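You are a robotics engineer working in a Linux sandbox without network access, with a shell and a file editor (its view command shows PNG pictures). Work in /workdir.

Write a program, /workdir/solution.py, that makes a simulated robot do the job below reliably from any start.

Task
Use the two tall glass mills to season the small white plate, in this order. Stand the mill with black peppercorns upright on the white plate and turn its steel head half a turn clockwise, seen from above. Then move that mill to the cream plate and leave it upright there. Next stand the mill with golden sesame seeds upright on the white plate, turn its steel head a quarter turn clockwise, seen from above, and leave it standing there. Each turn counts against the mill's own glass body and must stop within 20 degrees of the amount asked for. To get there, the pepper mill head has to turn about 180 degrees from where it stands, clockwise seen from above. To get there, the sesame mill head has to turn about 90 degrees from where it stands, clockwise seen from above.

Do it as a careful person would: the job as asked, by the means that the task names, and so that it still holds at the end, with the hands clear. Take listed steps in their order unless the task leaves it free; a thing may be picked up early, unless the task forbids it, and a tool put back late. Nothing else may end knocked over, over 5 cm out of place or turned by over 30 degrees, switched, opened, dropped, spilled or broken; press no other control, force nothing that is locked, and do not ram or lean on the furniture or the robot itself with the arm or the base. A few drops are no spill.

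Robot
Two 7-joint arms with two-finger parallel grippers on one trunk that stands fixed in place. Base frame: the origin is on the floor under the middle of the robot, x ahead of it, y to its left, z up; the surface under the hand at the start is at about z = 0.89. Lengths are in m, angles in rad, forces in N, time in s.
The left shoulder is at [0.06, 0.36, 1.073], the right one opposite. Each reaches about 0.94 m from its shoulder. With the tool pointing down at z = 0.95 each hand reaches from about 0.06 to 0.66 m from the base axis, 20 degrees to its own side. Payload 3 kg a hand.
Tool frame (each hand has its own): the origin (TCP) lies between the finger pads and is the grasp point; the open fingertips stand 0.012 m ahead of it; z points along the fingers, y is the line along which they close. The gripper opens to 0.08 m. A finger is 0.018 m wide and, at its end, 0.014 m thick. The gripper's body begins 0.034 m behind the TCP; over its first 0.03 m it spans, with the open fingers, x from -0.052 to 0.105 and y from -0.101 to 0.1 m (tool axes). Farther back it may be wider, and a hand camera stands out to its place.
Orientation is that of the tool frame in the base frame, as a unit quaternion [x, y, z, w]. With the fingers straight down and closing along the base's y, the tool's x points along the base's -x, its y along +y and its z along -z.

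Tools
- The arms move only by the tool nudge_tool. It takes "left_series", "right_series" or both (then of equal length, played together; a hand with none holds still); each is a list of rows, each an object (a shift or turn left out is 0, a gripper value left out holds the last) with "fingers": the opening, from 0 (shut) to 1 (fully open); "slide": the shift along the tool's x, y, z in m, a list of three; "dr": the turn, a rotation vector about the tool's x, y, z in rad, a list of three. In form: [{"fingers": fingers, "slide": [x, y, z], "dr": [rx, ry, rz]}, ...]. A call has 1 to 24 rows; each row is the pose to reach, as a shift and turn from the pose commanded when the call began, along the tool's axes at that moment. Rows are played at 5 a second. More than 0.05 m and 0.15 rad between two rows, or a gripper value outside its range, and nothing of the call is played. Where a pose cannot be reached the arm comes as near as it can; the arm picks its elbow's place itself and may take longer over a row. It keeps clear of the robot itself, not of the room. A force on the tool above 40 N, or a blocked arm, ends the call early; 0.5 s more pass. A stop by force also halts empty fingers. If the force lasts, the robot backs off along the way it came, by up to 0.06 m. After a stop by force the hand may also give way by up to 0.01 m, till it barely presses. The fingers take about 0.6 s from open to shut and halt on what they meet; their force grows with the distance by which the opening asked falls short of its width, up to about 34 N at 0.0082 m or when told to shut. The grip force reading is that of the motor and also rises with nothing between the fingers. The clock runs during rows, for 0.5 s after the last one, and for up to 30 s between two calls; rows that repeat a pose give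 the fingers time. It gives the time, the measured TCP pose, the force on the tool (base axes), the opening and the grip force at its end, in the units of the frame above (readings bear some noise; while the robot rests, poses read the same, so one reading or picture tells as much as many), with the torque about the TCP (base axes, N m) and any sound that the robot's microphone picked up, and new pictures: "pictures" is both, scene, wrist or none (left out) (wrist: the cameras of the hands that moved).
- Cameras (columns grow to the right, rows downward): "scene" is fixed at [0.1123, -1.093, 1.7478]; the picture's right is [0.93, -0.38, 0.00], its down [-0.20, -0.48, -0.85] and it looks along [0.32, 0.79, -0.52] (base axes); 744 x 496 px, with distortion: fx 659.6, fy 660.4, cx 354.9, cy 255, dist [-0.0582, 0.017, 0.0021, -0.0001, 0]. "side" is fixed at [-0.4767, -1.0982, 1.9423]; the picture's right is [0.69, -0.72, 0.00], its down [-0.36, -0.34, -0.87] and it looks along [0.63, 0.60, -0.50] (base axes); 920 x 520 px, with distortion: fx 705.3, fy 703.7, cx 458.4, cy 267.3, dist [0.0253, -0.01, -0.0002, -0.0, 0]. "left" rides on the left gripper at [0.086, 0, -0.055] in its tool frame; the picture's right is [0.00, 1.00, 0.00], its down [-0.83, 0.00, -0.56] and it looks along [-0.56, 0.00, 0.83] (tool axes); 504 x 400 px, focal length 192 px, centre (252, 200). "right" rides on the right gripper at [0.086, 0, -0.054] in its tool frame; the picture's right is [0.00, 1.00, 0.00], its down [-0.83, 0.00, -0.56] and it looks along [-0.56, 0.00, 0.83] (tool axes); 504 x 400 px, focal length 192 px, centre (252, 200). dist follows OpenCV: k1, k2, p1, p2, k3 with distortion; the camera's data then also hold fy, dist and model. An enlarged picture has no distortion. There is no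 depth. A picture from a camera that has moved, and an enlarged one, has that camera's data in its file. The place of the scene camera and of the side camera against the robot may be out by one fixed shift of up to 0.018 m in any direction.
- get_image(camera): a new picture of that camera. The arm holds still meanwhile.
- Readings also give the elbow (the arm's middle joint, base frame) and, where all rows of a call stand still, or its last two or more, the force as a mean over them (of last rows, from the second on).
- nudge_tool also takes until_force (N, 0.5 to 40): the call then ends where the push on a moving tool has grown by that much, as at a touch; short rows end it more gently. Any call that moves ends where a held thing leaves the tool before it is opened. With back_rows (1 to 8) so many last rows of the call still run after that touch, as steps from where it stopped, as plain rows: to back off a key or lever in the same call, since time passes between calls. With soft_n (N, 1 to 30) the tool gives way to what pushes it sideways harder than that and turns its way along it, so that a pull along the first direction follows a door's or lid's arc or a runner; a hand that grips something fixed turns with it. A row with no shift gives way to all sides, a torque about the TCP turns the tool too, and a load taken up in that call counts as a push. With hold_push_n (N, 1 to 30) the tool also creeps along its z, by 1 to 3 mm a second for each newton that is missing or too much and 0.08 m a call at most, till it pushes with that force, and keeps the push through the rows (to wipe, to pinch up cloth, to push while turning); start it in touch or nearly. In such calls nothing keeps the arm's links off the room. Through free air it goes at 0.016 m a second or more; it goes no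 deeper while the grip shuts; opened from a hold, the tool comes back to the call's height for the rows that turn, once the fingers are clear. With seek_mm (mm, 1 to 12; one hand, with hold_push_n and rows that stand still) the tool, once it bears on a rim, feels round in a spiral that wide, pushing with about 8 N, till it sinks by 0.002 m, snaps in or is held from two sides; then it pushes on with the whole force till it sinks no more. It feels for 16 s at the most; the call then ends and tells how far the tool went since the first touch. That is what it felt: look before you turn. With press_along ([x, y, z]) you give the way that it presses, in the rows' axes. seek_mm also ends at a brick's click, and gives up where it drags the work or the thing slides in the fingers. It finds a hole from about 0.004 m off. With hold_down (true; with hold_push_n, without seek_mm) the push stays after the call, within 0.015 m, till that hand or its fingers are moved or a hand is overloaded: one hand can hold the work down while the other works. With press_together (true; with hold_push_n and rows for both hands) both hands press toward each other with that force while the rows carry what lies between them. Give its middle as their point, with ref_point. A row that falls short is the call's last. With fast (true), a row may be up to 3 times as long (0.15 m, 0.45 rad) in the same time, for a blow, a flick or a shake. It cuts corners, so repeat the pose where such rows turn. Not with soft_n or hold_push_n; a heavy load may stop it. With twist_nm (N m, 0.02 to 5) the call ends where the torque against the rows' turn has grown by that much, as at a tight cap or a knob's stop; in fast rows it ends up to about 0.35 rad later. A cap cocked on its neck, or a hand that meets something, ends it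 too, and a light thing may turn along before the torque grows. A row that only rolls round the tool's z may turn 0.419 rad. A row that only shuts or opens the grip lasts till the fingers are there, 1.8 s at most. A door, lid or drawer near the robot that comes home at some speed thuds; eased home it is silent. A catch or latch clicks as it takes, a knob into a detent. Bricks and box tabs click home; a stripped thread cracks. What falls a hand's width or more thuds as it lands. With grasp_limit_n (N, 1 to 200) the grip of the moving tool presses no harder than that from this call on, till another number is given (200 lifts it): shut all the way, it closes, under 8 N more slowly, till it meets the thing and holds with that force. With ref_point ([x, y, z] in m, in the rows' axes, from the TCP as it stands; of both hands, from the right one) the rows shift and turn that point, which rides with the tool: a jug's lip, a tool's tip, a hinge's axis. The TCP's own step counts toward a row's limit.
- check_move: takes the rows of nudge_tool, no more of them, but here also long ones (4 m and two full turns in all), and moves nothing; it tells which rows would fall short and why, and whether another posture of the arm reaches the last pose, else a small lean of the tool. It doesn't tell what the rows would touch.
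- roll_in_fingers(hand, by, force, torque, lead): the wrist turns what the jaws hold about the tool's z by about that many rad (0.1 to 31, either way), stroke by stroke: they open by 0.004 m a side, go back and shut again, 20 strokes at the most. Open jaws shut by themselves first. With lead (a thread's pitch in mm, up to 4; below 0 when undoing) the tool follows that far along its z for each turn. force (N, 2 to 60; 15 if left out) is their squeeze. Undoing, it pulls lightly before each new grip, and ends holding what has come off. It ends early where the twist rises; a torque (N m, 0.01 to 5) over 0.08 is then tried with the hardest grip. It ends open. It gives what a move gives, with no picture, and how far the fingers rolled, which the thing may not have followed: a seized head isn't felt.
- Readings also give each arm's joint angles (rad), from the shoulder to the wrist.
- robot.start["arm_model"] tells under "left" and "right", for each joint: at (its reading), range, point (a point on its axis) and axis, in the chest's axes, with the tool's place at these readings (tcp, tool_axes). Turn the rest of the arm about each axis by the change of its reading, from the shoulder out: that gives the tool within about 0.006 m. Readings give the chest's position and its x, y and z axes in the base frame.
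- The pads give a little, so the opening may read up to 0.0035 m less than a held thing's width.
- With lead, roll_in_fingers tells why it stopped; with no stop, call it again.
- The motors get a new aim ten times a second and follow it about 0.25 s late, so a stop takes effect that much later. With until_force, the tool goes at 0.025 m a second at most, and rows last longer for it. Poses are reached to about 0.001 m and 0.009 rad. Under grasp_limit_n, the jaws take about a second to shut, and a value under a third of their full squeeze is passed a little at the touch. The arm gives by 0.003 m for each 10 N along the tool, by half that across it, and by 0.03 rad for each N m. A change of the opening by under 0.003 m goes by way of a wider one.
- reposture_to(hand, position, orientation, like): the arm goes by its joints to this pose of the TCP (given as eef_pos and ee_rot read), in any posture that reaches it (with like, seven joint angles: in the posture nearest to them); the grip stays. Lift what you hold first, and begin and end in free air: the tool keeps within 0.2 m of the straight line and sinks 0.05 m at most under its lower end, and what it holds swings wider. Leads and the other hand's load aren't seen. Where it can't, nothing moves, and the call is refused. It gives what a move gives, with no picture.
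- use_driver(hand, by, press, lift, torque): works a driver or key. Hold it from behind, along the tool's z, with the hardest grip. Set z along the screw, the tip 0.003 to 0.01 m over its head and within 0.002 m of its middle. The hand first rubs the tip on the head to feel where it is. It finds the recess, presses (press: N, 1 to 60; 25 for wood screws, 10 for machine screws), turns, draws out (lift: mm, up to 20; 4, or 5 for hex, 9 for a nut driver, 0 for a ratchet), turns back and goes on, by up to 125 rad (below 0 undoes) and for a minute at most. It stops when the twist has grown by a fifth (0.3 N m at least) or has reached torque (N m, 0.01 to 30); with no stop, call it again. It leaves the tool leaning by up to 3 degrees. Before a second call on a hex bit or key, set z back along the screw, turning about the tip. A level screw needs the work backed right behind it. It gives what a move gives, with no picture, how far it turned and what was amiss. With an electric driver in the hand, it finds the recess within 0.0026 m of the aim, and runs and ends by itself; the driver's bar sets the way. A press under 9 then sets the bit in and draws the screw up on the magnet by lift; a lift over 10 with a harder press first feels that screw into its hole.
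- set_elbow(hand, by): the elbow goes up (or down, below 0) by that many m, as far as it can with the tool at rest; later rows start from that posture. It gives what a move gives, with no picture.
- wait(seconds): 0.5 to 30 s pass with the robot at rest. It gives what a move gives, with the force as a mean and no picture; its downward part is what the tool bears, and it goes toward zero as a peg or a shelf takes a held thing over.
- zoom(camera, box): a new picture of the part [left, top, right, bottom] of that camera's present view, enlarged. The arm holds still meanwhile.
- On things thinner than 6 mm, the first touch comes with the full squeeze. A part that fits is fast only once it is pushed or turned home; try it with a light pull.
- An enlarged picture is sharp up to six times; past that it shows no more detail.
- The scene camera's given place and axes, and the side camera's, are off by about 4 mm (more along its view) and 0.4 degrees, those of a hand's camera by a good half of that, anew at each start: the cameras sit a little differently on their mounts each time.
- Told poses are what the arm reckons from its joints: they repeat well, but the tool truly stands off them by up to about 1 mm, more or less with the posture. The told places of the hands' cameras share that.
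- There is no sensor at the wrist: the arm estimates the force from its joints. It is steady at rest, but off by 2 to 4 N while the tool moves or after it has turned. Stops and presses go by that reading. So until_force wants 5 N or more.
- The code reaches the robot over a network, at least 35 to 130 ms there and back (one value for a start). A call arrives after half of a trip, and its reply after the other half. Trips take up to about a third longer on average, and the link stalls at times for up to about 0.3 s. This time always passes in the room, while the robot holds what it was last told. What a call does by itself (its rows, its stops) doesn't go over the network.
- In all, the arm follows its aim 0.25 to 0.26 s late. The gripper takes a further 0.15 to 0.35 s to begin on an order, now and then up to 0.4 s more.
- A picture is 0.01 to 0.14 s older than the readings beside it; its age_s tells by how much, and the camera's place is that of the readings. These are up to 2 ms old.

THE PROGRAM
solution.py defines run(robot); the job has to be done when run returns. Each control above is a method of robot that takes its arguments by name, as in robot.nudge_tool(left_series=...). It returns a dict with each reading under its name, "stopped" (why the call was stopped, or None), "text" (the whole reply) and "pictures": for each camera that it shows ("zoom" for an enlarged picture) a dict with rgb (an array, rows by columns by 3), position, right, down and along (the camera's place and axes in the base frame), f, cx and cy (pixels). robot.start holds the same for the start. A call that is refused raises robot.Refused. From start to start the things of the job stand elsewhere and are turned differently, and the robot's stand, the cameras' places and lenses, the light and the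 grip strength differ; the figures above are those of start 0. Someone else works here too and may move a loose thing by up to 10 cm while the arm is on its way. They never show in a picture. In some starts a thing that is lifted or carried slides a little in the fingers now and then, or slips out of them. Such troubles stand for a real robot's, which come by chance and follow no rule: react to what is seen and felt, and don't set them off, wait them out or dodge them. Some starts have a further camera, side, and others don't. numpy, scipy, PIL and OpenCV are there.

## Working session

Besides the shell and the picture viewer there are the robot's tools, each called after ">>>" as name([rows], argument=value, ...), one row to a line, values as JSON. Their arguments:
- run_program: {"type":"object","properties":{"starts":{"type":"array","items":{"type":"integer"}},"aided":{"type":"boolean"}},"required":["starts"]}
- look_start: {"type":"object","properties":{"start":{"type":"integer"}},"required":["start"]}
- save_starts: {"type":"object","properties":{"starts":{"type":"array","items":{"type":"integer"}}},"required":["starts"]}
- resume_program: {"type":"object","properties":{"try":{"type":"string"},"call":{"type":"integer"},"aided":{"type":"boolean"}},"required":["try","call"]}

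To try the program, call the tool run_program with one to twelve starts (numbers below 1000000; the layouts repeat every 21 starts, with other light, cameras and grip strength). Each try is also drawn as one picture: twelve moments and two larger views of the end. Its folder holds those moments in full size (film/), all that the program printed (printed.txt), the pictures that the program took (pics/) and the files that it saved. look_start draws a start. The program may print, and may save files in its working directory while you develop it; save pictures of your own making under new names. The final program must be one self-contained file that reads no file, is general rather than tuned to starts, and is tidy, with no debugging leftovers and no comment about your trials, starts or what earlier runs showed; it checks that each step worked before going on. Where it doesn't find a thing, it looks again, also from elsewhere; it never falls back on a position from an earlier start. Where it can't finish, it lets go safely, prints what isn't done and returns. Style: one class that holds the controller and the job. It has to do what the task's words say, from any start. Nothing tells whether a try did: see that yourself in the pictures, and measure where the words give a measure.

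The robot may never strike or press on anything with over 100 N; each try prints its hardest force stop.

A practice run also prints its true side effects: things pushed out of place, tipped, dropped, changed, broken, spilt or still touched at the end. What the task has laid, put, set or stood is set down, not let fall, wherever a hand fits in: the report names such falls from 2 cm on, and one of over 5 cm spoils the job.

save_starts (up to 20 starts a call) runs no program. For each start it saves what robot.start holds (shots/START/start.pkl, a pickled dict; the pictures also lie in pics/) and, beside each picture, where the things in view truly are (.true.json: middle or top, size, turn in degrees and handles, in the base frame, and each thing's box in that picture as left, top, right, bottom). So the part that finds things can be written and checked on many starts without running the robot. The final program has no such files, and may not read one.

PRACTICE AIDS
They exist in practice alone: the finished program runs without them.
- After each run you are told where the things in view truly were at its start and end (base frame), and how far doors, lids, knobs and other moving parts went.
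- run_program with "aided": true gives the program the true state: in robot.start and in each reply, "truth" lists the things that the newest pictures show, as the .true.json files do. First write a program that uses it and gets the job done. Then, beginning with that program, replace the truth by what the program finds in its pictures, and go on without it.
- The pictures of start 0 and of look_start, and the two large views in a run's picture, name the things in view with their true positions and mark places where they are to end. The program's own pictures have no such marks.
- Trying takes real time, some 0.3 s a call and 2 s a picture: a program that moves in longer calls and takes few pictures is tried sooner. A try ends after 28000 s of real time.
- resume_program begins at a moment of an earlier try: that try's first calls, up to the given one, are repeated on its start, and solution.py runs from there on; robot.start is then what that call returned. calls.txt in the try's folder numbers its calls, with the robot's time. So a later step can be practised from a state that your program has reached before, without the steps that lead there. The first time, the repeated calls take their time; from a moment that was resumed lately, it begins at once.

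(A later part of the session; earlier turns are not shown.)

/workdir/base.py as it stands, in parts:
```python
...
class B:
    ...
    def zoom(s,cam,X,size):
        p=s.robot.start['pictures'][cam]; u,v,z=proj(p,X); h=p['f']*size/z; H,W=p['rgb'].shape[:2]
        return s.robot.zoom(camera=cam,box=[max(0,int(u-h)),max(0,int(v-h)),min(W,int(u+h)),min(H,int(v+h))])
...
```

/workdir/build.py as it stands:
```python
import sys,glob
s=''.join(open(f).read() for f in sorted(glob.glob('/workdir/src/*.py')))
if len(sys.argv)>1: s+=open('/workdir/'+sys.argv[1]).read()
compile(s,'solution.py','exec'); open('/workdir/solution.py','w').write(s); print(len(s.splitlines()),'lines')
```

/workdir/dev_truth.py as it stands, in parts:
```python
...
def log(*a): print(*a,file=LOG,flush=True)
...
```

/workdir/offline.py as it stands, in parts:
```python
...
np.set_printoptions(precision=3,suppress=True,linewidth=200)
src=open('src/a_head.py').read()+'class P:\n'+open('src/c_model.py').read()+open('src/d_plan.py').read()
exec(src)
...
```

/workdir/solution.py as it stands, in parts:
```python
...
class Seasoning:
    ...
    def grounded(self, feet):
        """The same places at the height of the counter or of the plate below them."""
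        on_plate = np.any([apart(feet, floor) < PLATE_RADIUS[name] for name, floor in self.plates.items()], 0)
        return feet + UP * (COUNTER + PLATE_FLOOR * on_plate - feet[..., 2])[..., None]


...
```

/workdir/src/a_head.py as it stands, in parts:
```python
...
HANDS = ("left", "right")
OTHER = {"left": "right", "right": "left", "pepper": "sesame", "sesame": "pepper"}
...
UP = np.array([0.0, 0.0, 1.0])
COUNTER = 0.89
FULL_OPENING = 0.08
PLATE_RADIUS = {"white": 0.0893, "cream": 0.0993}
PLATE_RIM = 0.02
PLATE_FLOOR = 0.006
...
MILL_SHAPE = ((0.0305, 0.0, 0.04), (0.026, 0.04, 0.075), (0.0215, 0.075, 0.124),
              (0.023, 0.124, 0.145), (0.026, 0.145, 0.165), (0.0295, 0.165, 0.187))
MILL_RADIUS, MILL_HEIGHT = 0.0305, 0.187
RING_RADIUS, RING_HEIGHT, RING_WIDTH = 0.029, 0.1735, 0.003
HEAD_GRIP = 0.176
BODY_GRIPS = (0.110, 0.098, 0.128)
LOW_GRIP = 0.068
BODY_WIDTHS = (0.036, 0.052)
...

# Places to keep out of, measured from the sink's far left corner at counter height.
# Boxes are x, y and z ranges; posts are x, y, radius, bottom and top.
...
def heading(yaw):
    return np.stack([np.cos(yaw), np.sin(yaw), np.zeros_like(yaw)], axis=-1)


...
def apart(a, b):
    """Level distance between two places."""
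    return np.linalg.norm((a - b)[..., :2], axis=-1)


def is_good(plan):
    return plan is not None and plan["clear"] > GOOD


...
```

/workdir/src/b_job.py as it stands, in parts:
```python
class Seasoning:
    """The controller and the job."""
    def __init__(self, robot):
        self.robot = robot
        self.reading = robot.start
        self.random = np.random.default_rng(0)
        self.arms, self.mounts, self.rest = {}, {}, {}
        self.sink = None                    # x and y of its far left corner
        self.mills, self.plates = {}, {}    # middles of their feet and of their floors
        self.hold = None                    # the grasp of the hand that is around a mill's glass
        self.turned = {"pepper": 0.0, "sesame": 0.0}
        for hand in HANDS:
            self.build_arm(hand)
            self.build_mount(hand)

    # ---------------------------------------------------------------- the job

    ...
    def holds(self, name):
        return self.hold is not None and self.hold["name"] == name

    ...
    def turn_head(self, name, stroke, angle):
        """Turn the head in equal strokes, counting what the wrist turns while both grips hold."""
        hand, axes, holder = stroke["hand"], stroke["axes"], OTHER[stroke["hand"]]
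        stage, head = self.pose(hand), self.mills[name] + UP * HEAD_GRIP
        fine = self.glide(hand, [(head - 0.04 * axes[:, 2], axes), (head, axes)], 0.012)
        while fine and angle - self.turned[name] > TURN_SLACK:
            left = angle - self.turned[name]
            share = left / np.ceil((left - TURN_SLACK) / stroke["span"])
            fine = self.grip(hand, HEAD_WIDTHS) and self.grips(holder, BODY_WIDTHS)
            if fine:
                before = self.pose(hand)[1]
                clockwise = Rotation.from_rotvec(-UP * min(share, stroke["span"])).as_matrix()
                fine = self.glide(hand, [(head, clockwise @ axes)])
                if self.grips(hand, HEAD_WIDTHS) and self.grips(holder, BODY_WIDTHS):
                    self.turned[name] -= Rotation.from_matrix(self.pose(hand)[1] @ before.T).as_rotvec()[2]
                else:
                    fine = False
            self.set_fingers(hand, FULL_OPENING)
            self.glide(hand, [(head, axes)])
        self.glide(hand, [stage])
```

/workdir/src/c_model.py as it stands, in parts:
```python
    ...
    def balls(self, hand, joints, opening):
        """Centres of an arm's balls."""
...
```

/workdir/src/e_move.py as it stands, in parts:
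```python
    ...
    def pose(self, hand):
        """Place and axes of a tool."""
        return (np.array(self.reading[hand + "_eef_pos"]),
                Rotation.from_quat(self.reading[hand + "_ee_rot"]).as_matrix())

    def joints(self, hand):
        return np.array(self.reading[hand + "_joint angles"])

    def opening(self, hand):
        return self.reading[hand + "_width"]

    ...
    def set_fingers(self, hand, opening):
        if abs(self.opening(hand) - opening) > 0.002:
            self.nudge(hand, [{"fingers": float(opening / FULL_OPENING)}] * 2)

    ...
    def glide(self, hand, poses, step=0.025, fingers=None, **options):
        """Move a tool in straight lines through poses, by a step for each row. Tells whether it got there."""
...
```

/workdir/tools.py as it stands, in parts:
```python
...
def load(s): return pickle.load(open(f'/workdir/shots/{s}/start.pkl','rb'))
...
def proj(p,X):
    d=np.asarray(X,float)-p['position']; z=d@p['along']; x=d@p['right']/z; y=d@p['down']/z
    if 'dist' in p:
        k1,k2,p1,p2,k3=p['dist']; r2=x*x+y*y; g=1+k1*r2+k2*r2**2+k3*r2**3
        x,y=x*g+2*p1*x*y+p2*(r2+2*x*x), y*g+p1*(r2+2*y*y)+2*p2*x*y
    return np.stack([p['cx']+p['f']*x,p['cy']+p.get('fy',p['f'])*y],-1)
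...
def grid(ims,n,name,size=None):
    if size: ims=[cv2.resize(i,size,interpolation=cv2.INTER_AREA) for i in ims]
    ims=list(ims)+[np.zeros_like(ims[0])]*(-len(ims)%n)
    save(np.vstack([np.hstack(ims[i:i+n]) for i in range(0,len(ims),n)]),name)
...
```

```bash
cd /workdir; grep -n "MOVED\|REFUSED\|out of reach\|held thing\|wait" runs/010*/log.txt | cut -c1-160; grep -n "^> grind \['ses" -A32 runs/010_start50/log.txt | cut -c1-250
```

```text
runs/010_start60/log.txt:68:  65 nudg l 62.2 [0.6788, 0.0587, 1.102] F [1.4, 6.1, -5.2] w 0.0542 0.0  stopped in row 3 (left hand): the held thing left the tool
runs/010_start60/log.txt:104:  94 nudg l 99.7 [0.6774, 0.0498, 1.0998] F [2.0, 6.3, -5.5] w 0.0542 0.0  stopped in row 3 (left hand): the held thing left the to
runs/010_start60/log.txt:111:   MOVED pepper [0.704 0.059 0.896] [0.7   0.06  0.896]
runs/010_start60/log.txt:139:  121 nudg l 135.7 [0.6736, 0.0573, 1.1201] F [0.3, 9.7, -4.8] w 0.0537 0.0  stopped in row 3 (left hand): the held thing left the 
runs/010_start60/log.txt:145:   MOVED pepper [0.7   0.06  0.896] [0.695 0.061 0.896]
171:> grind ['sesame']
172-> bring ['sesame', 'white']
173-> hold_for_turning ['sesame']
174-> withdraw []
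175-  153 nudg r 163.3 [0.3896, 0.1478, 1.0062] F [-2.1, 0.6, 0.5] w 0.08 0.1   
176-< plan_route 3 0.2s
177-  154 repo r 164.7 [0.4118, 0.1381, 1.0881] F [-2.5, 2.7, 1.9] w 0.08 0.1 dq 0.010  
178-  155 repo r 166.8 [0.4944, -0.1961, 1.2554] F [-2.3, 1.5, 2.8] w 0.08 0.0 dq 0.018  
179-  156 repo r 168.9 [0.3501, -0.4086, 1.3099] F [1.4, -0.1, 8.8] w 0.08 0.1 dq 0.003  
180-< plan_hold [{'hand': 'right', 'yaw': 0.421, 'pitch': 0.0, 'height': 0.098, 'opening': 0.08, 'way_in': 0.1, 'clear': 1.0, 'cost': 0.0}, {'hand': 'left', 'span': 1.571, 'clear': 1.0, 'merit': 0.877}] 2.6s
181-> reach ['sesame']
182-< plan_route 3 0.0s
183-  157 repo r 173.4 [0.448, -0.325, 1.2535] F [-0.4, 2.4, 3.7] w 0.08 0.0 dq 0.011  
184-  158 repo r 175.5 [0.44, -0.0575, 1.1538] F [-5.4, 0.2, 4.1] w 0.08 0.1 dq 0.020  
185-  159 repo r 177.0 [0.3318, 0.0475, 1.0341] F [-4.5, 0.5, 5.1] w 0.08 0.0 dq 0.023  
186-  161 nudg r 178.2 [0.3338, 0.0474, 0.9944] F [-3.3, 1.5, 5.0] w 0.08 0.1   
187-  163 nudg r 179.5 [0.3781, 0.0672, 0.9938] F [-3.2, 0.6, 4.7] w 0.08 0.1   
188-  165 nudg r 181.1 [0.4242, 0.088, 0.9938] F [-3.5, -0.7, 4.7] w 0.08 0.0   
189-< reach True 0.1s
190-   in hand [-0.0978 -0.0001 -0.0002] tilt 0 -0.0
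191-  168 nudg r 183.6 [0.4241, 0.088, 0.9935] F [-3.2, -0.6, 4.2] w 0.0426 35.8   
192-   in hand [-0.0975  0.0009 -0.0005] tilt 0 -0.0
193-< hold_for_turning {'hand': 'left', 'span': 1.571, 'clear': 1.0, 'merit': 0.877} 3.0s
194-< plan_route 2 0.0s
195-  170 repo l 185.5 [0.4244, 0.0879, 1.1517] F [3.6, 3.3, -2.7] w 0.0534 0.1 dq 0.031  
196-> turn_head ['sesame']
197-  171 nudg l 187.8 [0.4254, 0.0863, 1.0935] F [3.6, 3.4, 3.7] w 0.0534 0.4  stopped in row 8 (left hand): the force on the tool passed its limit at 45 N (the readings are from after the stop); the commanded pose is now the measured one [('stops s
198-  172 nudg l 189.0 [0.4234, 0.0882, 1.1515] F [5.0, 2.2, -2.3] w 0.0534 0.0   [('stops so far', '1, the hardest at 45 N')]
199-< plan_route 2 0.0s
200-  173 repo l 190.9 [0.3498, 0.4107, 1.3095] F [2.2, -0.8, -3.5] w 0.0534 0.1 dq 0.026  [('stops so far', '1, the hardest at 45 N')]
201-  174 nudg r 192.3 [0.4246, 0.0873, 0.9933] F [-2.8, 1.1, 4.6] w 0.0797 0.0   [('stops so far', '1, the hardest at 45 N')]
202-> bring ['sesame', 'white']
203-> hold_for_turning ['sesame']
```

View /workdir/runs/010_start50/film.png

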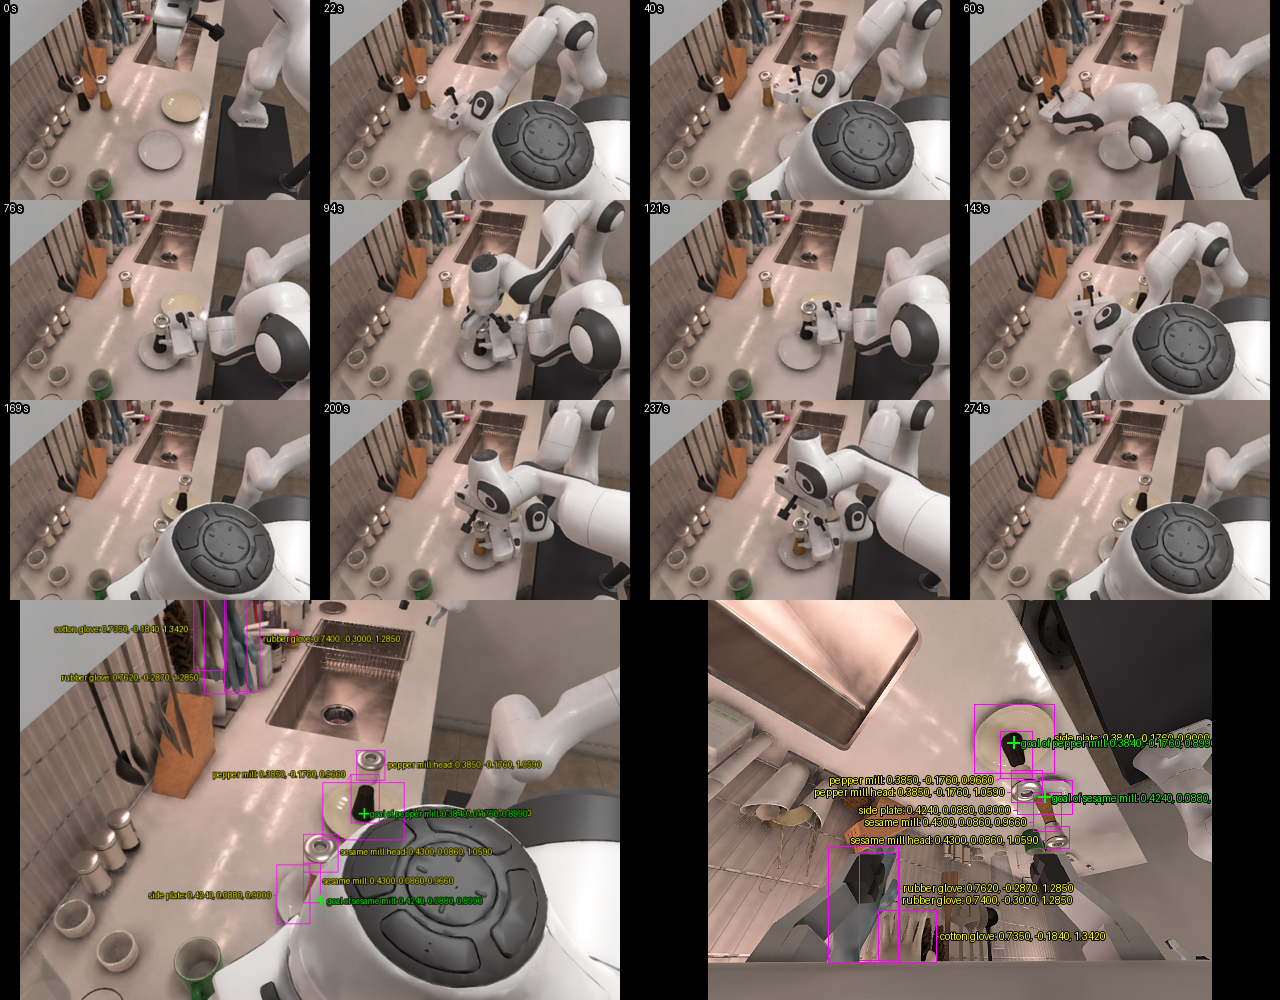

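```bash
cd /workdir && python - <<'E'
s=open('src/b_job.py').read()
s=s.replace('''        fine = self.glide(hand, [(head - 0.04 * axes[:, 2], axes), (head, axes)], 0.012)
''','''        self.set_fingers(hand, FULL_OPENING)
        fine = (self.glide(hand, [(head - 0.045 * axes[:, 2], axes)])
                and self.glide(hand, [(head, axes)], until_force=15))
''')
open('src/b_job.py','w').write(s)
E
python build.py dev_truth.py
cat >> tools.py <<'E'
def shots(run):
    d=pickle.load(open(glob.glob(f'/workdir/runs/{run}/shots.pkl')[0],'rb'))
    for s in d['shots']: s['pic']=dict(s['cam'],rgb=cv2.imdecode(s['png'],1))
    return d
E
python - <<'E'
from tools import *
ims=[]
for r in('010_start43','010_start52','010_start60'):
    S=shots(r)['shots']; print(''.join(s['tag'][0] for s in S)); ims+=[s['pic']['rgb'] for s in S[:4]]
    print(S[1]['cam'],S[1]['pic']['rgb'].shape)
grid(ims,4,'g',(480,380))
E
```

```text
968 lines
fzfzcccchhzhzhzhzhzhzzzhhzhhzhzhzhzhzhzzcccchhzhzhzhzhzhzhzhzhzzzhhzzz
{'position': array([0.2817, 0.4782, 1.3387]), 'right': array([ 0.7164,  0.6977, -0.0043]), 'down': array([ 0.4522, -0.4597,  0.7643]), 'along': array([ 0.5313, -0.5495, -0.6448]), 'f': 358.6, 'cx': 302.5, 'cy': 241.1, 'age_s': 0.042} (400, 504, 3)
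fzfzcccchhzhzhzhzhzhzhzhzhzzccczhhzhhzhzhzhzhzhzzcccchhzhzhzhzhzhzhzhzzzhhzzz
{'position': array([0.2809, 0.4793, 1.3395]), 'right': array([0.7164, 0.6977, 0.002 ]), 'down': array([ 0.4508, -0.4651,  0.7619]), 'along': array([ 0.5325, -0.5449, -0.6477]), 'f': 456.1, 'cx': 359.0, 'cy': 176.2, 'age_s': 0.029} (400, 504, 3)
fzfzcccchhzhzhzhzhzhzzccczhhzccczhhzccczhhzccczhhzhhzhzhzhzhzhzzcccchhzhzhzhzhzhzhzzccczhhzzz
{'position': array([0.2822, 0.48  , 1.339 ]), 'right': array([7.170e-01, 6.971e-01, 7.000e-04]), 'down': array([ 0.4485, -0.4619,  0.7652]), 'along': array([ 0.5338, -0.5483, -0.6438]), 'f': 462.6, 'cx': 356.9, 'cy': 119.2, 'age_s': 0.042} (400, 504, 3)
```

View /workdir/v/g.png

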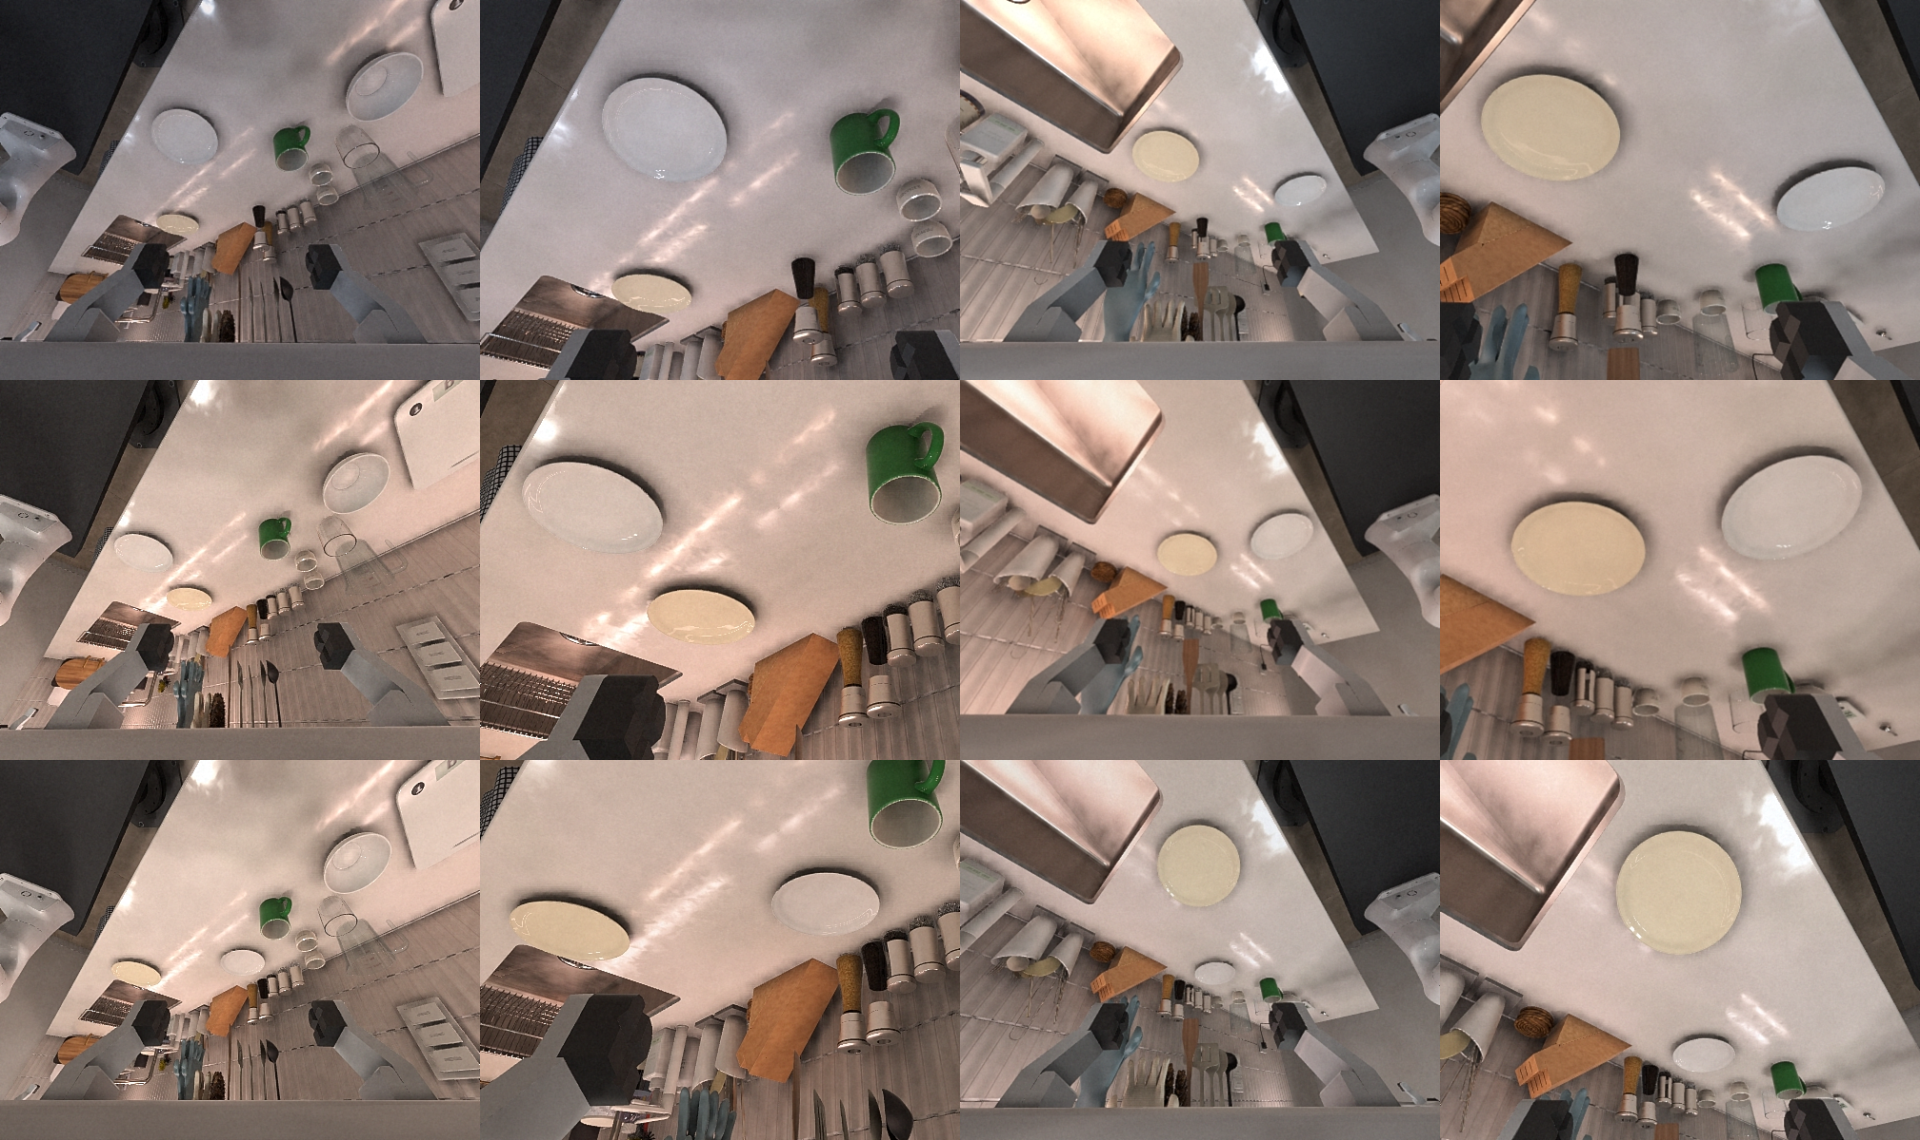

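```bash
cd /workdir && python - <<'E'
from tools import *
np.set_printoptions(precision=2,suppress=True,linewidth=200)
runs=sorted(os.path.basename(os.path.dirname(f)) for f in glob.glob('runs/*/shots.pkl'))
def foot(s,n): t=s['truth'][n]; return np.r_[t['centre'][:2],t['foot_top_z'][0]]
def samp(p,X):
    L=cv2.GaussianBlur(p['rgb'].astype(np.float32),(0,0),1); uv=proj(p,X).astype(np.float32).reshape(1,-1,2)-.5
    return np.log(cv2.remap(L,uv[...,0],uv[...,1],cv2.INTER_LINEAR,borderValue=(np.nan,)*3)[0]+4)
ims=[]
for r in runs:
    S=shots(r)['shots']; C=[s for s in S if s['tag']=='close']
    for s in [S[3],[c for c in C if foot(c,'pepper')[1]<-.15][-1 if r[-2:] not in('50','60') else 2]]:
        p=s['pic']; g=np.mgrid[.3:.9:.02,-.35:.25:.02].reshape(2,-1).T; ref=np.nanmedian(samp(p,np.c_[g,np.full(len(g),.89)]),0); o=''
        for n in('pepper','sesame','block'):
            X=(foot(s,n)+np.c_[np.zeros((20,2)),np.linspace(.02,.07,20)]) if n!='block' else np.r_[s['sink'],.89]+np.c_[np.full(20,.09),np.linspace(.2,.28,20),np.linspace(.1,.03,20)]
            v=np.nanmedian(samp(p,X),0)-ref; o+=' %s %s'%(n[:3],np.array([v.mean(),v[0]-v[1],v[1]-v[2]]))
        print(r[-2:],s['tag'][0],np.exp(ref).round(),o)
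    ims.append(s['pic']['rgb'])
grid(ims[:8],4,'g',(480,380))
E
```

```text
t7 z [208. 199. 188.]  pep [-1.94  0.19  0.06] ses [-0.7   0.29  0.52] blo [-0.54  0.31  0.34]
t7 c [193. 179. 167.]  pep [nan nan nan] ses [-0.78  0.25  0.54] blo [-0.45  0.29  0.33]
43 z [180. 169. 160.]  pep [-2.02  0.22  0.08] ses [-0.86  0.32  0.57] blo [-0.52  0.31  0.32]
43 c [124. 107. 103.]  pep [nan nan nan] ses [-0.77  0.19  0.45] blo [nan nan nan]
46 z [163. 148. 134.]  pep [-2.02  0.22  0.13] ses [-0.83  0.3   0.56] blo [-0.52  0.32  0.33]
46 c [147. 112.  94.]  pep [nan nan nan] ses [-0.63  0.11  0.53] blo [0.1  0.03 0.09]
47 z [187. 180. 167.]  pep [-1.93  0.21  0.08] ses [-0.76  0.32  0.52] blo [-0.5   0.32  0.32]
47 c [151. 117. 107.]  pep [nan nan nan] ses [-0.64  0.16  0.55] blo [0.1  0.06 0.16]
50 z [169. 151. 139.]  pep [-2.14  0.26  0.16] ses [-0.69  0.3   0.54] blo [-0.5   0.34  0.35]
50 c [173. 152. 140.]  pep [nan nan nan] ses [-0.89  0.26  0.5 ] blo [-0.46  0.32  0.34]
52 z [192. 171. 154.]  pep [-2.19  0.26  0.14] ses [-0.73  0.34  0.55] blo [-0.5   0.33  0.35]
52 c [141. 110.  93.]  pep [nan nan nan] ses [-0.59  0.16  0.53] blo [0.11 0.07 0.12]
57 z [197. 177. 166.]  pep [-1.9   0.21  0.11] ses [-0.79  0.35  0.57] blo [-0.5   0.3   0.32]
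57 c [145. 127. 123.]  pep [nan nan nan] ses [-0.69  0.24  0.53] blo [nan nan nan]
60 z [203. 188. 179.]  pep [-2.21  0.26  0.15] ses [-0.84  0.32  0.58] blo [-0.52  0.31  0.35]
60 c [164. 132. 123.]  pep [nan nan nan] ses [-0.6   0.15  0.58] blo [-0.18  0.14  0.29]
61 z [171. 156. 142.]  pep [-2.01  0.25  0.17] ses [-0.71  0.31  0.57] blo [-0.52  0.34  0.36]
61 c [142. 123. 109.]  pep [nan nan nan] ses [-0.85  0.21  0.58] blo [-0.4   0.3   0.34]<stdin>:15: RuntimeWarning: All-NaN slice encountered
```

View /workdir/v/g.png

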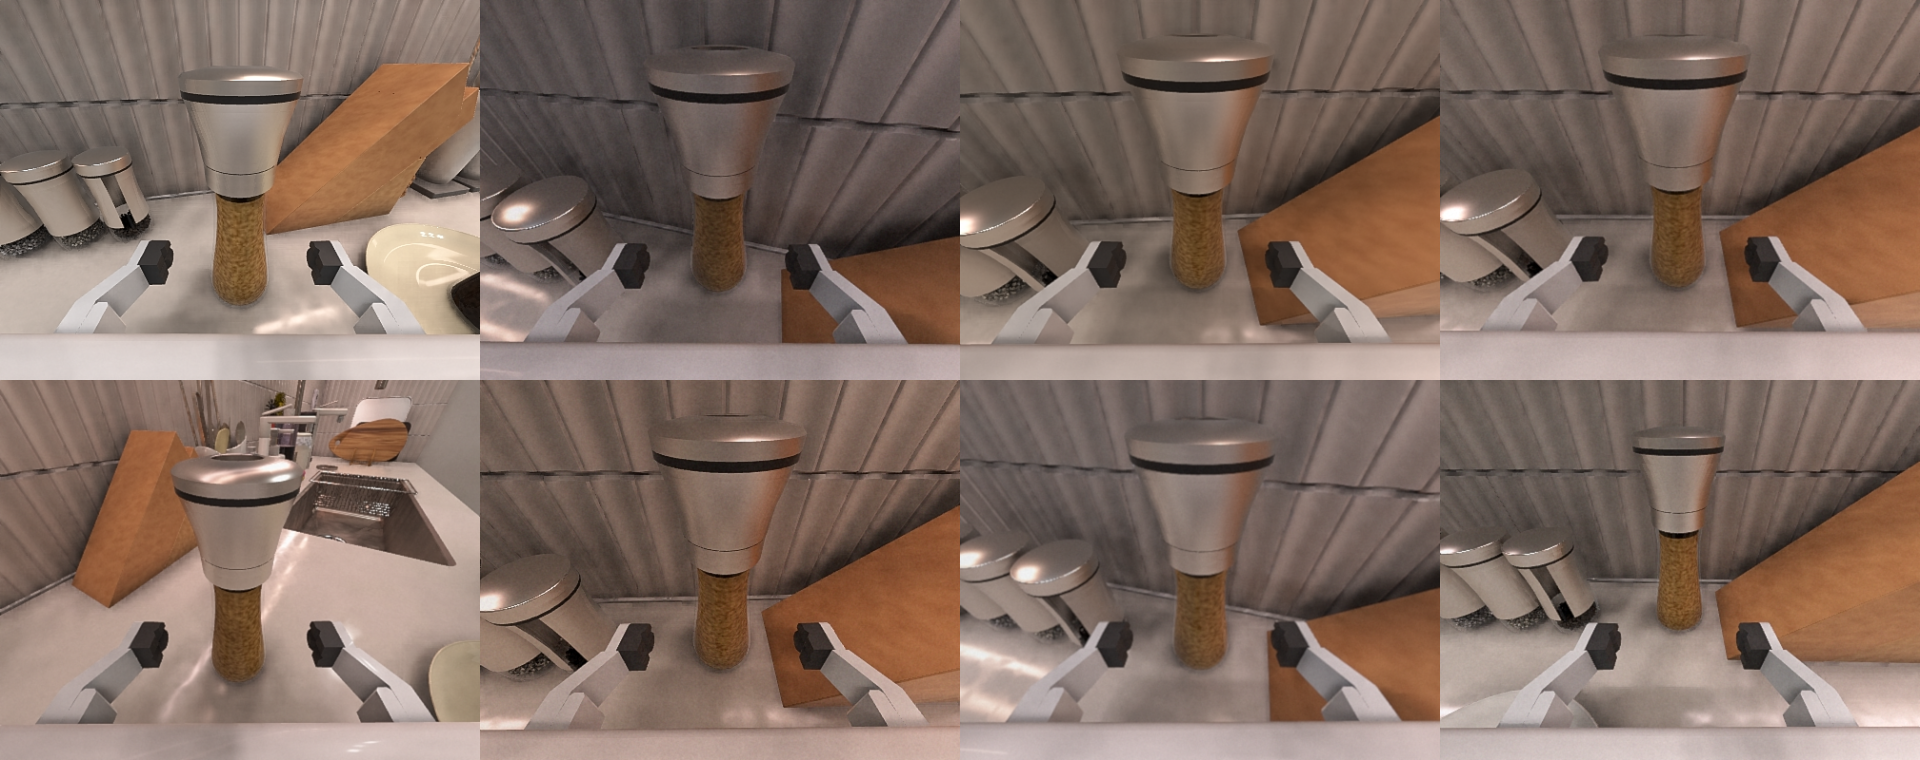

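```bash
cd /workdir && python - <<'E'
s=open('src/a_head.py').read()
s=s.replace("RING_RADIUS, RING_HEIGHT, RING_WIDTH = 0.029, 0.1735, 0.003\n","""RING_RADIUS, RING_HEIGHT, RING_WIDTH = 0.029, 0.1735, 0.003
FILL_RADIUS, FILL_TAPER, FILL_BOTTOM = 0.0282, 0.125, 0.005
FILL_TOP = {"pepper": 0.086, "sesame": 0.113}
""")
s=s.replace("# Places to keep out of,","""# The part of the counter that is searched, as a grid for top views.
CELL = 0.002
GRID = np.stack(np.meshgrid(np.arange(0.16, 1.1, CELL), np.arange(-0.8, 0.5, CELL), COUNTER,
                            indexing="ij"), axis=-1)[:, :, 0]
SINK_DEPTH, SINK_FROM_EDGE = 0.365, 0.495

# Places to keep out of,""")
s=s.replace("def is_good(plan):",'''def ramp(values, zero, one):
    return np.clip((values - zero) / (one - zero), 0, 1)


def project(camera, points):
    """Columns and rows of points in a picture; those behind the camera land far outside it."""
    rays = (points - camera["position"]) @ np.array([camera["right"], camera["down"], camera["along"]]).T
    pixels = camera["f"] * rays[..., :2] / rays[..., 2:].clip(1e-4) + (camera["cx"], camera["cy"])
    return (pixels - 0.5).clip(-2e4, 2e4).astype(np.float32)


def sample(view, image, points):
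    """An image's values at a table of points; NaN where they are out of sight."""
    return cv2.remap(image.astype(np.float32), project(view, points), None, cv2.INTER_LINEAR,
                     borderValue=(np.nan,) * 3)


def tones(rgb):
    """Brightness, redness and yellowness on a log scale, where light and colour cast only add."""
    red, green, blue = np.moveaxis(np.log(rgb + np.float32(4)), -1, 0)
    return np.stack([(red + green + blue) / 3, red - green, green - blue], axis=-1)


def around(view, feet, radii, heights, turns):
    """Points on mills as a camera sees them: a turn of 0 faces it, 1 and -1 are the two sides."""
    toward = view["position"] - feet
    side = np.arccos((radii / apart(view["position"], feet)[:, None]).clip(0, 1))
    angles = np.arctan2(toward[:, 1], toward[:, 0])[:, None] + turns * side
    return feet[:, None] + heading(angles) * radii[:, None] + UP * heights[:, None]


def lattice(middle, reach, step):
    """Places around a middle, out to a reach along x, y and z."""
    ranges = [np.arange(-round(far / step), round(far / step) + 1) * step for far in reach]
    return middle + np.stack(np.meshgrid(*ranges), axis=-1).reshape(-1, 3)


def peak(places, scores):
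    """The middle of the best scoring places."""
    weights = (scores - scores.max() + 0.02).clip(0) * (apart(places, places[scores.argmax()]) < 0.01)
    return weights @ places / weights.sum()


def is_good(plan):''')
open('src/a_head.py','w').write(s)
E
cat > src/f_look.py <<'E'
    # ---------------------------------------------------------------- looking

    def build_mount(self, hand):
        """A hand camera's place and axes in the tool frame, and the counter's tone as it sees it."""
        picture = self.robot.start["pictures"][hand]
        place, axes = self.pose(hand)
        middle = lattice(np.array([0.53, -0.05, COUNTER]), (0.17, 0.3, 0), 0.01)
        self.mounts[hand] = dict(
            picture, position=(picture["position"] - place) @ axes,
            counter=np.nanmedian(sample(picture, tones(picture["rgb"]), middle[None])[0], axis=0),
            **{key: picture[key] @ axes for key in ("right", "down", "along")})

    def snap(self, hand, whole=False):
        """A view from a hand, enlarged around the known things unless the whole is asked for."""
        mount = self.mounts[hand]
        place, axes = self.pose(hand)
        size = mount["rgb"].shape[1::-1]
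        box = [0, 0, *size]
        if not whole:
            camera = dict(mount, position=place + axes @ mount["position"],
                          **{key: axes @ mount[key] for key in ("right", "down", "along")})
            near = np.vstack([lattice(0, (0.15, 0.15, 0), 0.15), MILL_HEIGHT * UP])
            pixels = project(camera, np.vstack([place + near for place in self.places().values()]))
            box = np.clip([pixels.min(0), pixels.max(0)], 0, size).astype(int).ravel().tolist()
        return self.prepare(hand, self.robot.zoom(camera=hand, box=box)["pictures"]["zoom"])

    def prepare(self, hand, picture):
        """Add a picture's tones against the counter's, with the robot's own parts blanked out."""
        view = dict(picture, position=np.array(picture["position"]))
        view["plain"] = tones(picture["rgb"]) - self.mounts[hand]["counter"]
        outlines = []
        for owner, arm in self.arms.items():
            for centre, radius in zip(self.balls(owner, self.joints(owner), self.opening(owner)),
                                      arm["radii"] * 1.1 + 0.004):
                ray = centre - view["position"]
                if ray @ view["along"] > radius:
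                    across = np.linalg.svd(ray[None])[2][1:] * radius / np.sqrt(1 - radius ** 2 / (ray @ ray))
                    outlines.append(centre + CIRCLE[::4, :2] @ across)
        view["tones"] = self.blanked(view, view["plain"], outlines)
        return view

    @staticmethod
    def blanked(view, image, outlines):
        hidden = np.zeros(image.shape[:2], np.uint8)
        for outline in outlines:
            if ((outline - view["position"]) @ view["along"]).min() > 0:
                cv2.fillConvexPoly(hidden, cv2.convexHull(project(view, outline).round().astype(np.int32)), 1)
        return np.where(hidden[..., None], np.nan, image)

    def without_mills(self, view, feet):
        """A view's tones with the mills at these places blanked out too."""
        return self.blanked(view, view["tones"], [
            np.vstack([foot + (radius + 0.003) * CIRCLE + UP * height for height in heights])
            for foot in feet for radius, *heights in MILL_SHAPE])

    def match_outline(self, views, height, outline, normals):
        """How well edges follow a level outline at each cell of the grid, and the mean top view."""
        cells = np.round(outline[:, :2] / CELL).astype(int)
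        pad, (rows, columns) = np.abs(cells).max(), GRID.shape[:2]
        field, sight, tops = 0, 0, []
        for view in views:
            tops.append(sample(view, self.without_mills(view, self.mills.values()), GRID + height * UP))
            along_x, along_y = np.gradient(cv2.GaussianBlur(tops[-1], (5, 5), 0.9) * (1, 2, 2), axis=(0, 1))
            squares = (along_x + 1j * along_y) ** 2
            directions = np.nan_to_num(squares.sum(-1)) / (np.nan_to_num(np.abs(squares).sum(-1)) + EDGE_NOISE)
            field = field + np.pad(directions.astype(np.complex64), pad)
            sight = sight + np.pad(np.float32(directions != 0), pad)
        fit, seen = 0, 0
        for (i, j), (x, y, _) in zip(cells + pad, normals):
            fit = fit + (field[i:i + rows, j:j + columns] * complex(x, -y) ** 2).real
            seen = seen + sight[i:i + rows, j:j + columns]
        return fit / np.maximum(seen, 0.5 * len(cells)), np.array(tops)

    def find_sink(self, views):
        """The sink's far left corner, from three of its sides and the counter's front edge."""
        along = np.linspace(0.04, 0.28, 20)
        sides = [(-far, 0, 0, 0, 1, 0) for far in np.linspace(0.04, SINK_DEPTH - 0.04, 40)]
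        sides += [(x, -far, 0, 1, 0, 0) for far in along for x in (0, -SINK_DEPTH, -SINK_FROM_EDGE)]
        fit, _ = self.match_outline(views, 0, *np.hsplit(np.array(sides), 2))
        self.q = fit.max()
        return peak(GRID.reshape(-1, 3), fit.ravel())[:2] if fit.max() > 0.5 else None

    def in_range(self, places, last):
        """Whether places are on the free part of the counter, and near the last known one if given."""
        x, y = np.moveaxis(places[..., :2] - self.sink, -1, 0)
        free = (x > -SINK_FROM_EDGE) & (x < 0.19) & (y > 0) & (y < 0.82)
        return free if last is None else free & (apart(places, last) < 0.14)

    def find_plate(self, views, name, last):
        """A plate's floor, from its rim; its tone tells the cream plate from the white one."""
        radius = PLATE_RADIUS[name]
        fit, tops = self.match_outline(views, PLATE_RIM, radius * CIRCLE, CIRCLE)
        fit = fit * self.in_range(GRID, last)
        self.q = [fit.max()]
        while fit.max() > 0.4:
            middle = peak(GRID.reshape(-1, 3), fit.ravel())
            inside = tops[:, apart(GRID, middle) < 0.9 * radius].reshape(-1, 3)
            _, redness, yellowness = np.nanmedian(inside, axis=0)
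            self.q = [fit.max(), fit[apart(GRID, middle) > 0.03].max(), redness, yellowness]
            if (yellowness - redness > 0.09) == (name == "cream"):
                return middle + PLATE_FLOOR * UP
            fit[apart(GRID, middle) < 0.05] = 0
        return None

    def find_mill(self, views, name, last):
        """A mill's foot, from the outline of its black or golden filling."""
        likeness = []
        for view in views:
            other = self.mills.get(OTHER[name])
            hides = last is not None and other is not None and (
                apart(other, view["position"]) < apart(last, view["position"]))
            image = cv2.GaussianBlur(self.without_mills(view, [other] * int(hides)), (3, 3), 0.8)
            brightness, redness, yellowness = np.moveaxis(image, -1, 0)
            if name == "pepper":
                likeness.append(ramp(brightness, -0.9, -1.5) * ramp(redness, -0.3, -0.1)
                                * ramp(yellowness, 0.5, 0.35))
            else:
                likeness.append(ramp(yellowness - redness / 2, 0.2, 0.32) * ramp(redness, 0.04, 0.14))
        if last is None:
            feet = lattice(np.array([*self.sink, COUNTER]) + (-0.15, 0.41, 0), (0.35, 0.41, 0), 0.006)
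        else:
            feet = lattice(last, (0.14, 0.14, 0), 0.006)
        feet = feet[self.in_range(feet, last)]
        for margin in (0.008, 0.004):
            feet = self.grounded(feet)
            fits, seen = np.sum([self.match_filling(view, image, name, feet, margin)
                                 for view, image in zip(views, likeness)], axis=0)
            scores = fits / seen.clip(0.5)
            if margin > 0.005:
                self.q = [scores.max(), scores[apart(feet, peak(feet, scores)) > 0.05].max(), seen[scores.argmax()]]
            if scores.max() < 75 * margin:
                return None
            foot = peak(feet, scores)
            feet = lattice(foot, (0.014, 0.014, 0), 0.001)
        self.q.append(scores.max())
        return self.grounded(foot)

    @staticmethod
    def match_filling(view, likeness, name, feet, margin):
        """The contrast across the filling's outline for mills at these places, and the share in sight."""
        top = FILL_TOP[name]
        outline = [(height, side, 0) for height in np.linspace(0.015, top - 0.01, 7) for side in (-1, 1)]
        outline += [(FILL_BOTTOM, turn, -1) for turn in np.linspace(-0.7, 0.7, 8)]
        outline += [(top, turn, 1) for turn in (-1.6, 2, 1.6)]
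        heights, turns, ends = np.repeat(outline, 2, axis=0).T
        gaps = np.tile([margin / 2, margin], len(outline))
        inner, outer = (sample(view, likeness, around(
            view, feet, FILL_RADIUS - FILL_TAPER * heights + gap, heights + ends * gap / 2, turns))
            for gap in (-gaps, gaps))
        contrast = inner - outer
        return np.nan_to_num(contrast).mean(1), np.isfinite(contrast).mean(1)

    def find_ring(self, view, foot):
        """The foot of a mill right before the camera, from the black ring around its head."""
        turns = np.linspace(-0.9, 0.9, 15)
        rows = [(0, rise * RING_WIDTH, turn) for rise in (-0.3, 0.3, -0.7, 0.7) for turn in turns]
        rows += [(gap, 0, side) for gap in (-0.001, 0.001) for side in (-1, 1)]
        gaps, rises, turns = np.array(rows).T
        for reach, step, blur in (((0.014, 0.014, 0.022), 0.0015, 3), ((0.003, 0.003, 0.003), 0.0004, 1.5)):
            feet = lattice(foot, reach, step)
            values = sample(view, cv2.GaussianBlur(view["plain"][..., 0], (0, 0), blur),
                            around(view, feet, RING_RADIUS + gaps, RING_HEIGHT + rises, turns))
            bands = values[:, :-4].reshape(-1, 4, 15)
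            across = np.nan_to_num(bands[:, 2:] - bands[:, :2]).min(1).clip(None, 1.2).mean(1)
            ends = np.nan_to_num(values[:, -2:] - values[:, -4:-2]).clip(-0.5, 0.5).mean(1)
            foot = peak(feet, across + 0.3 * ends)
        self.q = [across.max()]
        return foot if across.max() > 0.35 else None

    def look(self, *hands, anywhere=False):
        """Update the places of the things that these hands' cameras show, and give their names."""
        views = [self.snap(hand, anywhere) for hand in hands]
        if self.sink is None:
            self.sink = self.find_sink(views + self.first_views)
            if self.sink is None:
                return set()
        found = set()
        for names, places, find in ((PLATE_RADIUS, self.plates, self.find_plate),
                                    (FILL_TOP, self.mills, self.find_mill)):
            for name in names:
                place = places[name] if self.holds(name) else find(views, name, None if anywhere else places[name])
                if place is not None:
                    places[name] = place
                    found.add(name)
        return found

    def look_in_hand(self):
        """Update the place of the mill between the fingers. Tells whether it is there."""
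        hold = self.hold
        place = self.pose(hold["hand"])[0]
        foot = self.find_ring(self.snap(hold["hand"], True), place - UP * hold["height"])
        if foot is None:
            return False
        if not hold["lifted"]:
            hold["camera error"] = foot[2] - self.grounded(foot)[2]
        self.mills[hold["name"]] = foot - UP * hold["camera error"]
        hold["height"] = place[2] - foot[2] + hold["camera error"]
        return True

    def places(self):
        return {**self.mills, **self.plates}

    def moved_since(self, places):
        return any(apart(place, places[name]) > 0.015
                   for name, place in self.places().items() if not self.holds(name))

    def over_rim(self, foot):
        return any(0.03 < apart(foot, floor) < PLATE_RADIUS[name] + MILL_RADIUS + 0.005
                   for name, floor in self.plates.items())

    def grounded(self, feet):
        """The same places at the height of the counter or of the plate below them."""
        on_plate = sum(apart(feet, floor) < PLATE_RADIUS[name] for name, floor in self.plates.items())
        return feet + UP * (COUNTER + PLATE_FLOOR * (on_plate > 0) - feet[..., 2])[..., None]

E
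sed -i 's/^CELL = 0.002$/CELL = 0.002\nEDGE_NOISE = 1e-4/' src/a_head.py
sed -i 's/^COUNTER = 0.89$/CIRCLE = np.array([(np.cos(a), np.sin(a), 0) for a in np.arange(64) * np.pi \/ 32])\nCOUNTER = 0.89/' src/a_head.py
sed -i '/^from scipy import ndimage/d' src/a_head.py
python - <<'E'
s=open('/workdir/src/b_job.py').read()
s=s.replace("            self.build_mount(hand)\n","            self.build_mount(hand)\n        self.first_views = [self.prepare(hand, robot.start[\"pictures\"][hand]) for hand in HANDS]\n")
open('/workdir/src/b_job.py','w').write(s)
E
cat > ev.py <<'E'
import sys,time,warnings; from tools import *
np.set_printoptions(precision=2,suppress=True,linewidth=200)
exec(''.join(open(f).read() for f in sorted(glob.glob('/workdir/src/*.py'))))
OFF={1:(0,.05),2:(.1,0),4:(0,.1),7:(.05,0),9:(0,-.05),11:(0,-.05),12:(.05,-.05),13:(.1,.1),14:(.05,.05),15:(0,.1),17:(0,-.05)}
class R: pass
def job(start): r=R(); r.start=start; return Seasoning(r)
def tplace(s,n): t=s['truth'][n]; return np.r_[t['centre'][:2],t['foot_top_z'][0]+(0.006 if n in PLATE_RADIUS else 0)]
def setup(j,s):
    j.reading=s['reading']; j.sink=s['sink']; j.hold=s['hold']
    j.mills={n:tplace(s,n) for n in FILL_TOP}; j.plates={n:tplace(s,n) for n in PLATE_RADIUS}
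    return j.prepare(s['hand'],s['pic'])
RUNS=sorted(os.path.basename(os.path.dirname(f)) for f in glob.glob('/workdir/runs/*/shots.pkl'))
E
export OMP_NUM_THREADS=1; python - <<'E'
from ev import *
for r in RUNS:
    d=shots(r); j=job(d['start']); S=d['shots']; V=[setup(j,S[0]),setup(j,S[2])]; T=j.places(); j.mills={}; t=time.time()
    k=j.find_sink(V+j.first_views); o='%s sink %s %.2f'%(r[-2:],None if k is None else (k-j.sink)*1e3,j.q)
    for n in T:
        f=(j.find_plate if n in PLATE_RADIUS else j.find_mill)(V,n,None); o+=' | %s %s %s'%(n[0],None if f is None else ((f-T[n])[:2]*1e3).round(),np.array(j.q))
    print(o,'%.1f'%(time.time()-t))
E
```

```text
t7 sink [-590.38  714.73] 0.82 | p [ 2. -2.] [0.78 0.18 2.   0.61] | s [ 2. -3.] [0.68 0.23 2.   0.43] | w [4. 2.] [ 0.75  0.51 -0.03 -0.01] | c None [ 0.57  0.33 -0.02 -0.01] 1.4
43 sink [-1.05  0.  ] 0.87 | p [ 3. -3.] [0.84 0.19 2.   0.61] | s None [0.48 0.2  2.  ] | w [ 1. -2.] [ 0.8   0.55 -0.06 -0.03] | c None [ 0.56  0.35 -0.05 -0.03] 1.1
46 sink [-2.52 -2.37] 0.90 | p [ 2. -6.] [0.78 0.21 2.   0.58] | s None [0.38 0.22 2.  ] | w [-1. -3.] [ 0.6   0.52 -0.03 -0.02] | c None [ 0.48  0.32 -0.02 -0.02] 1.2
47 sink [-495.    808.03] 0.84 | p [ 2. -2.] [0.77 0.21 2.   0.51] | s None [0.59 0.22 2.  ] | w [-1.  1.] [ 0.66  0.49 -0.03 -0.02] | c None [ 0.53  0.38 -0.03 -0.02] 1.0
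50 sink [-541.    546.08] 0.95 | p [14. -9.] [0.6  0.2  2.   0.37] | s None [0.55 0.19 2.  ] | w [ 1. -5.] [ 0.65  0.54 -0.05 -0.02] | c [ 1. -5.] [ 0.89  0.53 -0.    0.1 ] 1.1
52 sink [-495.    824.54] 0.87 | p [-0. -3.] [0.75 0.16 2.   0.55] | s [ 3. -4.] [0.63 0.19 2.   0.37] | w [-1. -2.] [ 0.76  0.48 -0.04 -0.02] | c None [ 0.59  0.47 -0.04 -0.02] 1.1
57 sink [ 1.18 -0.93] 0.91 | p [1. 6.] [0.75 0.21 2.   0.55] | s None [0.5  0.21 2.  ] | w [-1.  3.] [ 0.74  0.5  -0.03 -0.02] | c [1. 2.] [0.87 0.53 0.01 0.11] 1.1
60 sink [ 1.49 -4.  ] 0.86 | p [ 1. -3.] [0.77 0.16 2.   0.59] | s [ 4. -5.] [0.63 0.21 2.   0.39] | w [-1. -3.] [ 0.65  0.55 -0.02 -0.01] | c [-1. -3.] [0.84 0.53 0.   0.1 ] 1.2
61 sink [3.48 0.  ] 0.87 | p [ 3. -0.] [0.87 0.19 2.   0.6 ] | s [ 7. -3.] [0.64 0.23 2.   0.42] | w [ 2. -3.] [ 0.73  0.6  -0.02 -0.02] | c None [ 0.53  0.38 -0.02 -0.02] 1.2
```

```bash
cd /workdir && export OMP_NUM_THREADS=1; python - <<'E'
from ev import *
ims=[]
for r in RUNS[1:5]:
    d=shots(r); j=job(d['start']); S=d['shots']; C=[s for s in S if s['tag']=='close']
    for s,n in((S[3],'pepper'),(S[3],'sesame'),(C[1],'pepper'),(C[-2],'sesame')):
        v=setup(j,s); f=j.mills[n]; P=project(v,f+np.array([[0,0,0],[0,0,.14]])); c=P.mean(0); h=np.linalg.norm(P[0]-P[1])*.8
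        M=np.array([[120/h,0,120-c[0]*120/h],[0,120/h,120-c[1]*120/h]])
        b,re,ye=np.moveaxis(cv2.GaussianBlur(v['tones'],(3,3),.8),-1,0)
        L=ramp(b,0,-2.5) if n=='pepper' else ramp(ye-re/2,0,.5)
        for im in (v['rgb'],cv2.applyColorMap((np.nan_to_num(L)*255).astype(np.uint8),cv2.COLORMAP_JET)[...,::-1]):
            im=cv2.warpAffine(np.ascontiguousarray(im),M,(240,240),flags=cv2.INTER_CUBIC)
            top=FILL_TOP[n]; o=[(hh,sd) for hh in np.linspace(.015,top-.01,7) for sd in(-1,1)]+[(FILL_BOTTOM,t) for t in np.linspace(-.7,.7,8)]+[(top,t) for t in(-1.6,2,1.6)]
            H,Tn=np.array(o).T
            for p in project(v,around(v,f[None],FILL_RADIUS-FILL_TAPER*H,H,Tn))[0]: cv2.circle(im,tuple((M@np.r_[p,1]).round().astype(int).tolist()),1,(255,0,255),-1)
            ims.append(im)
grid(ims,8,'g')
E
```

```text
(no output)
```

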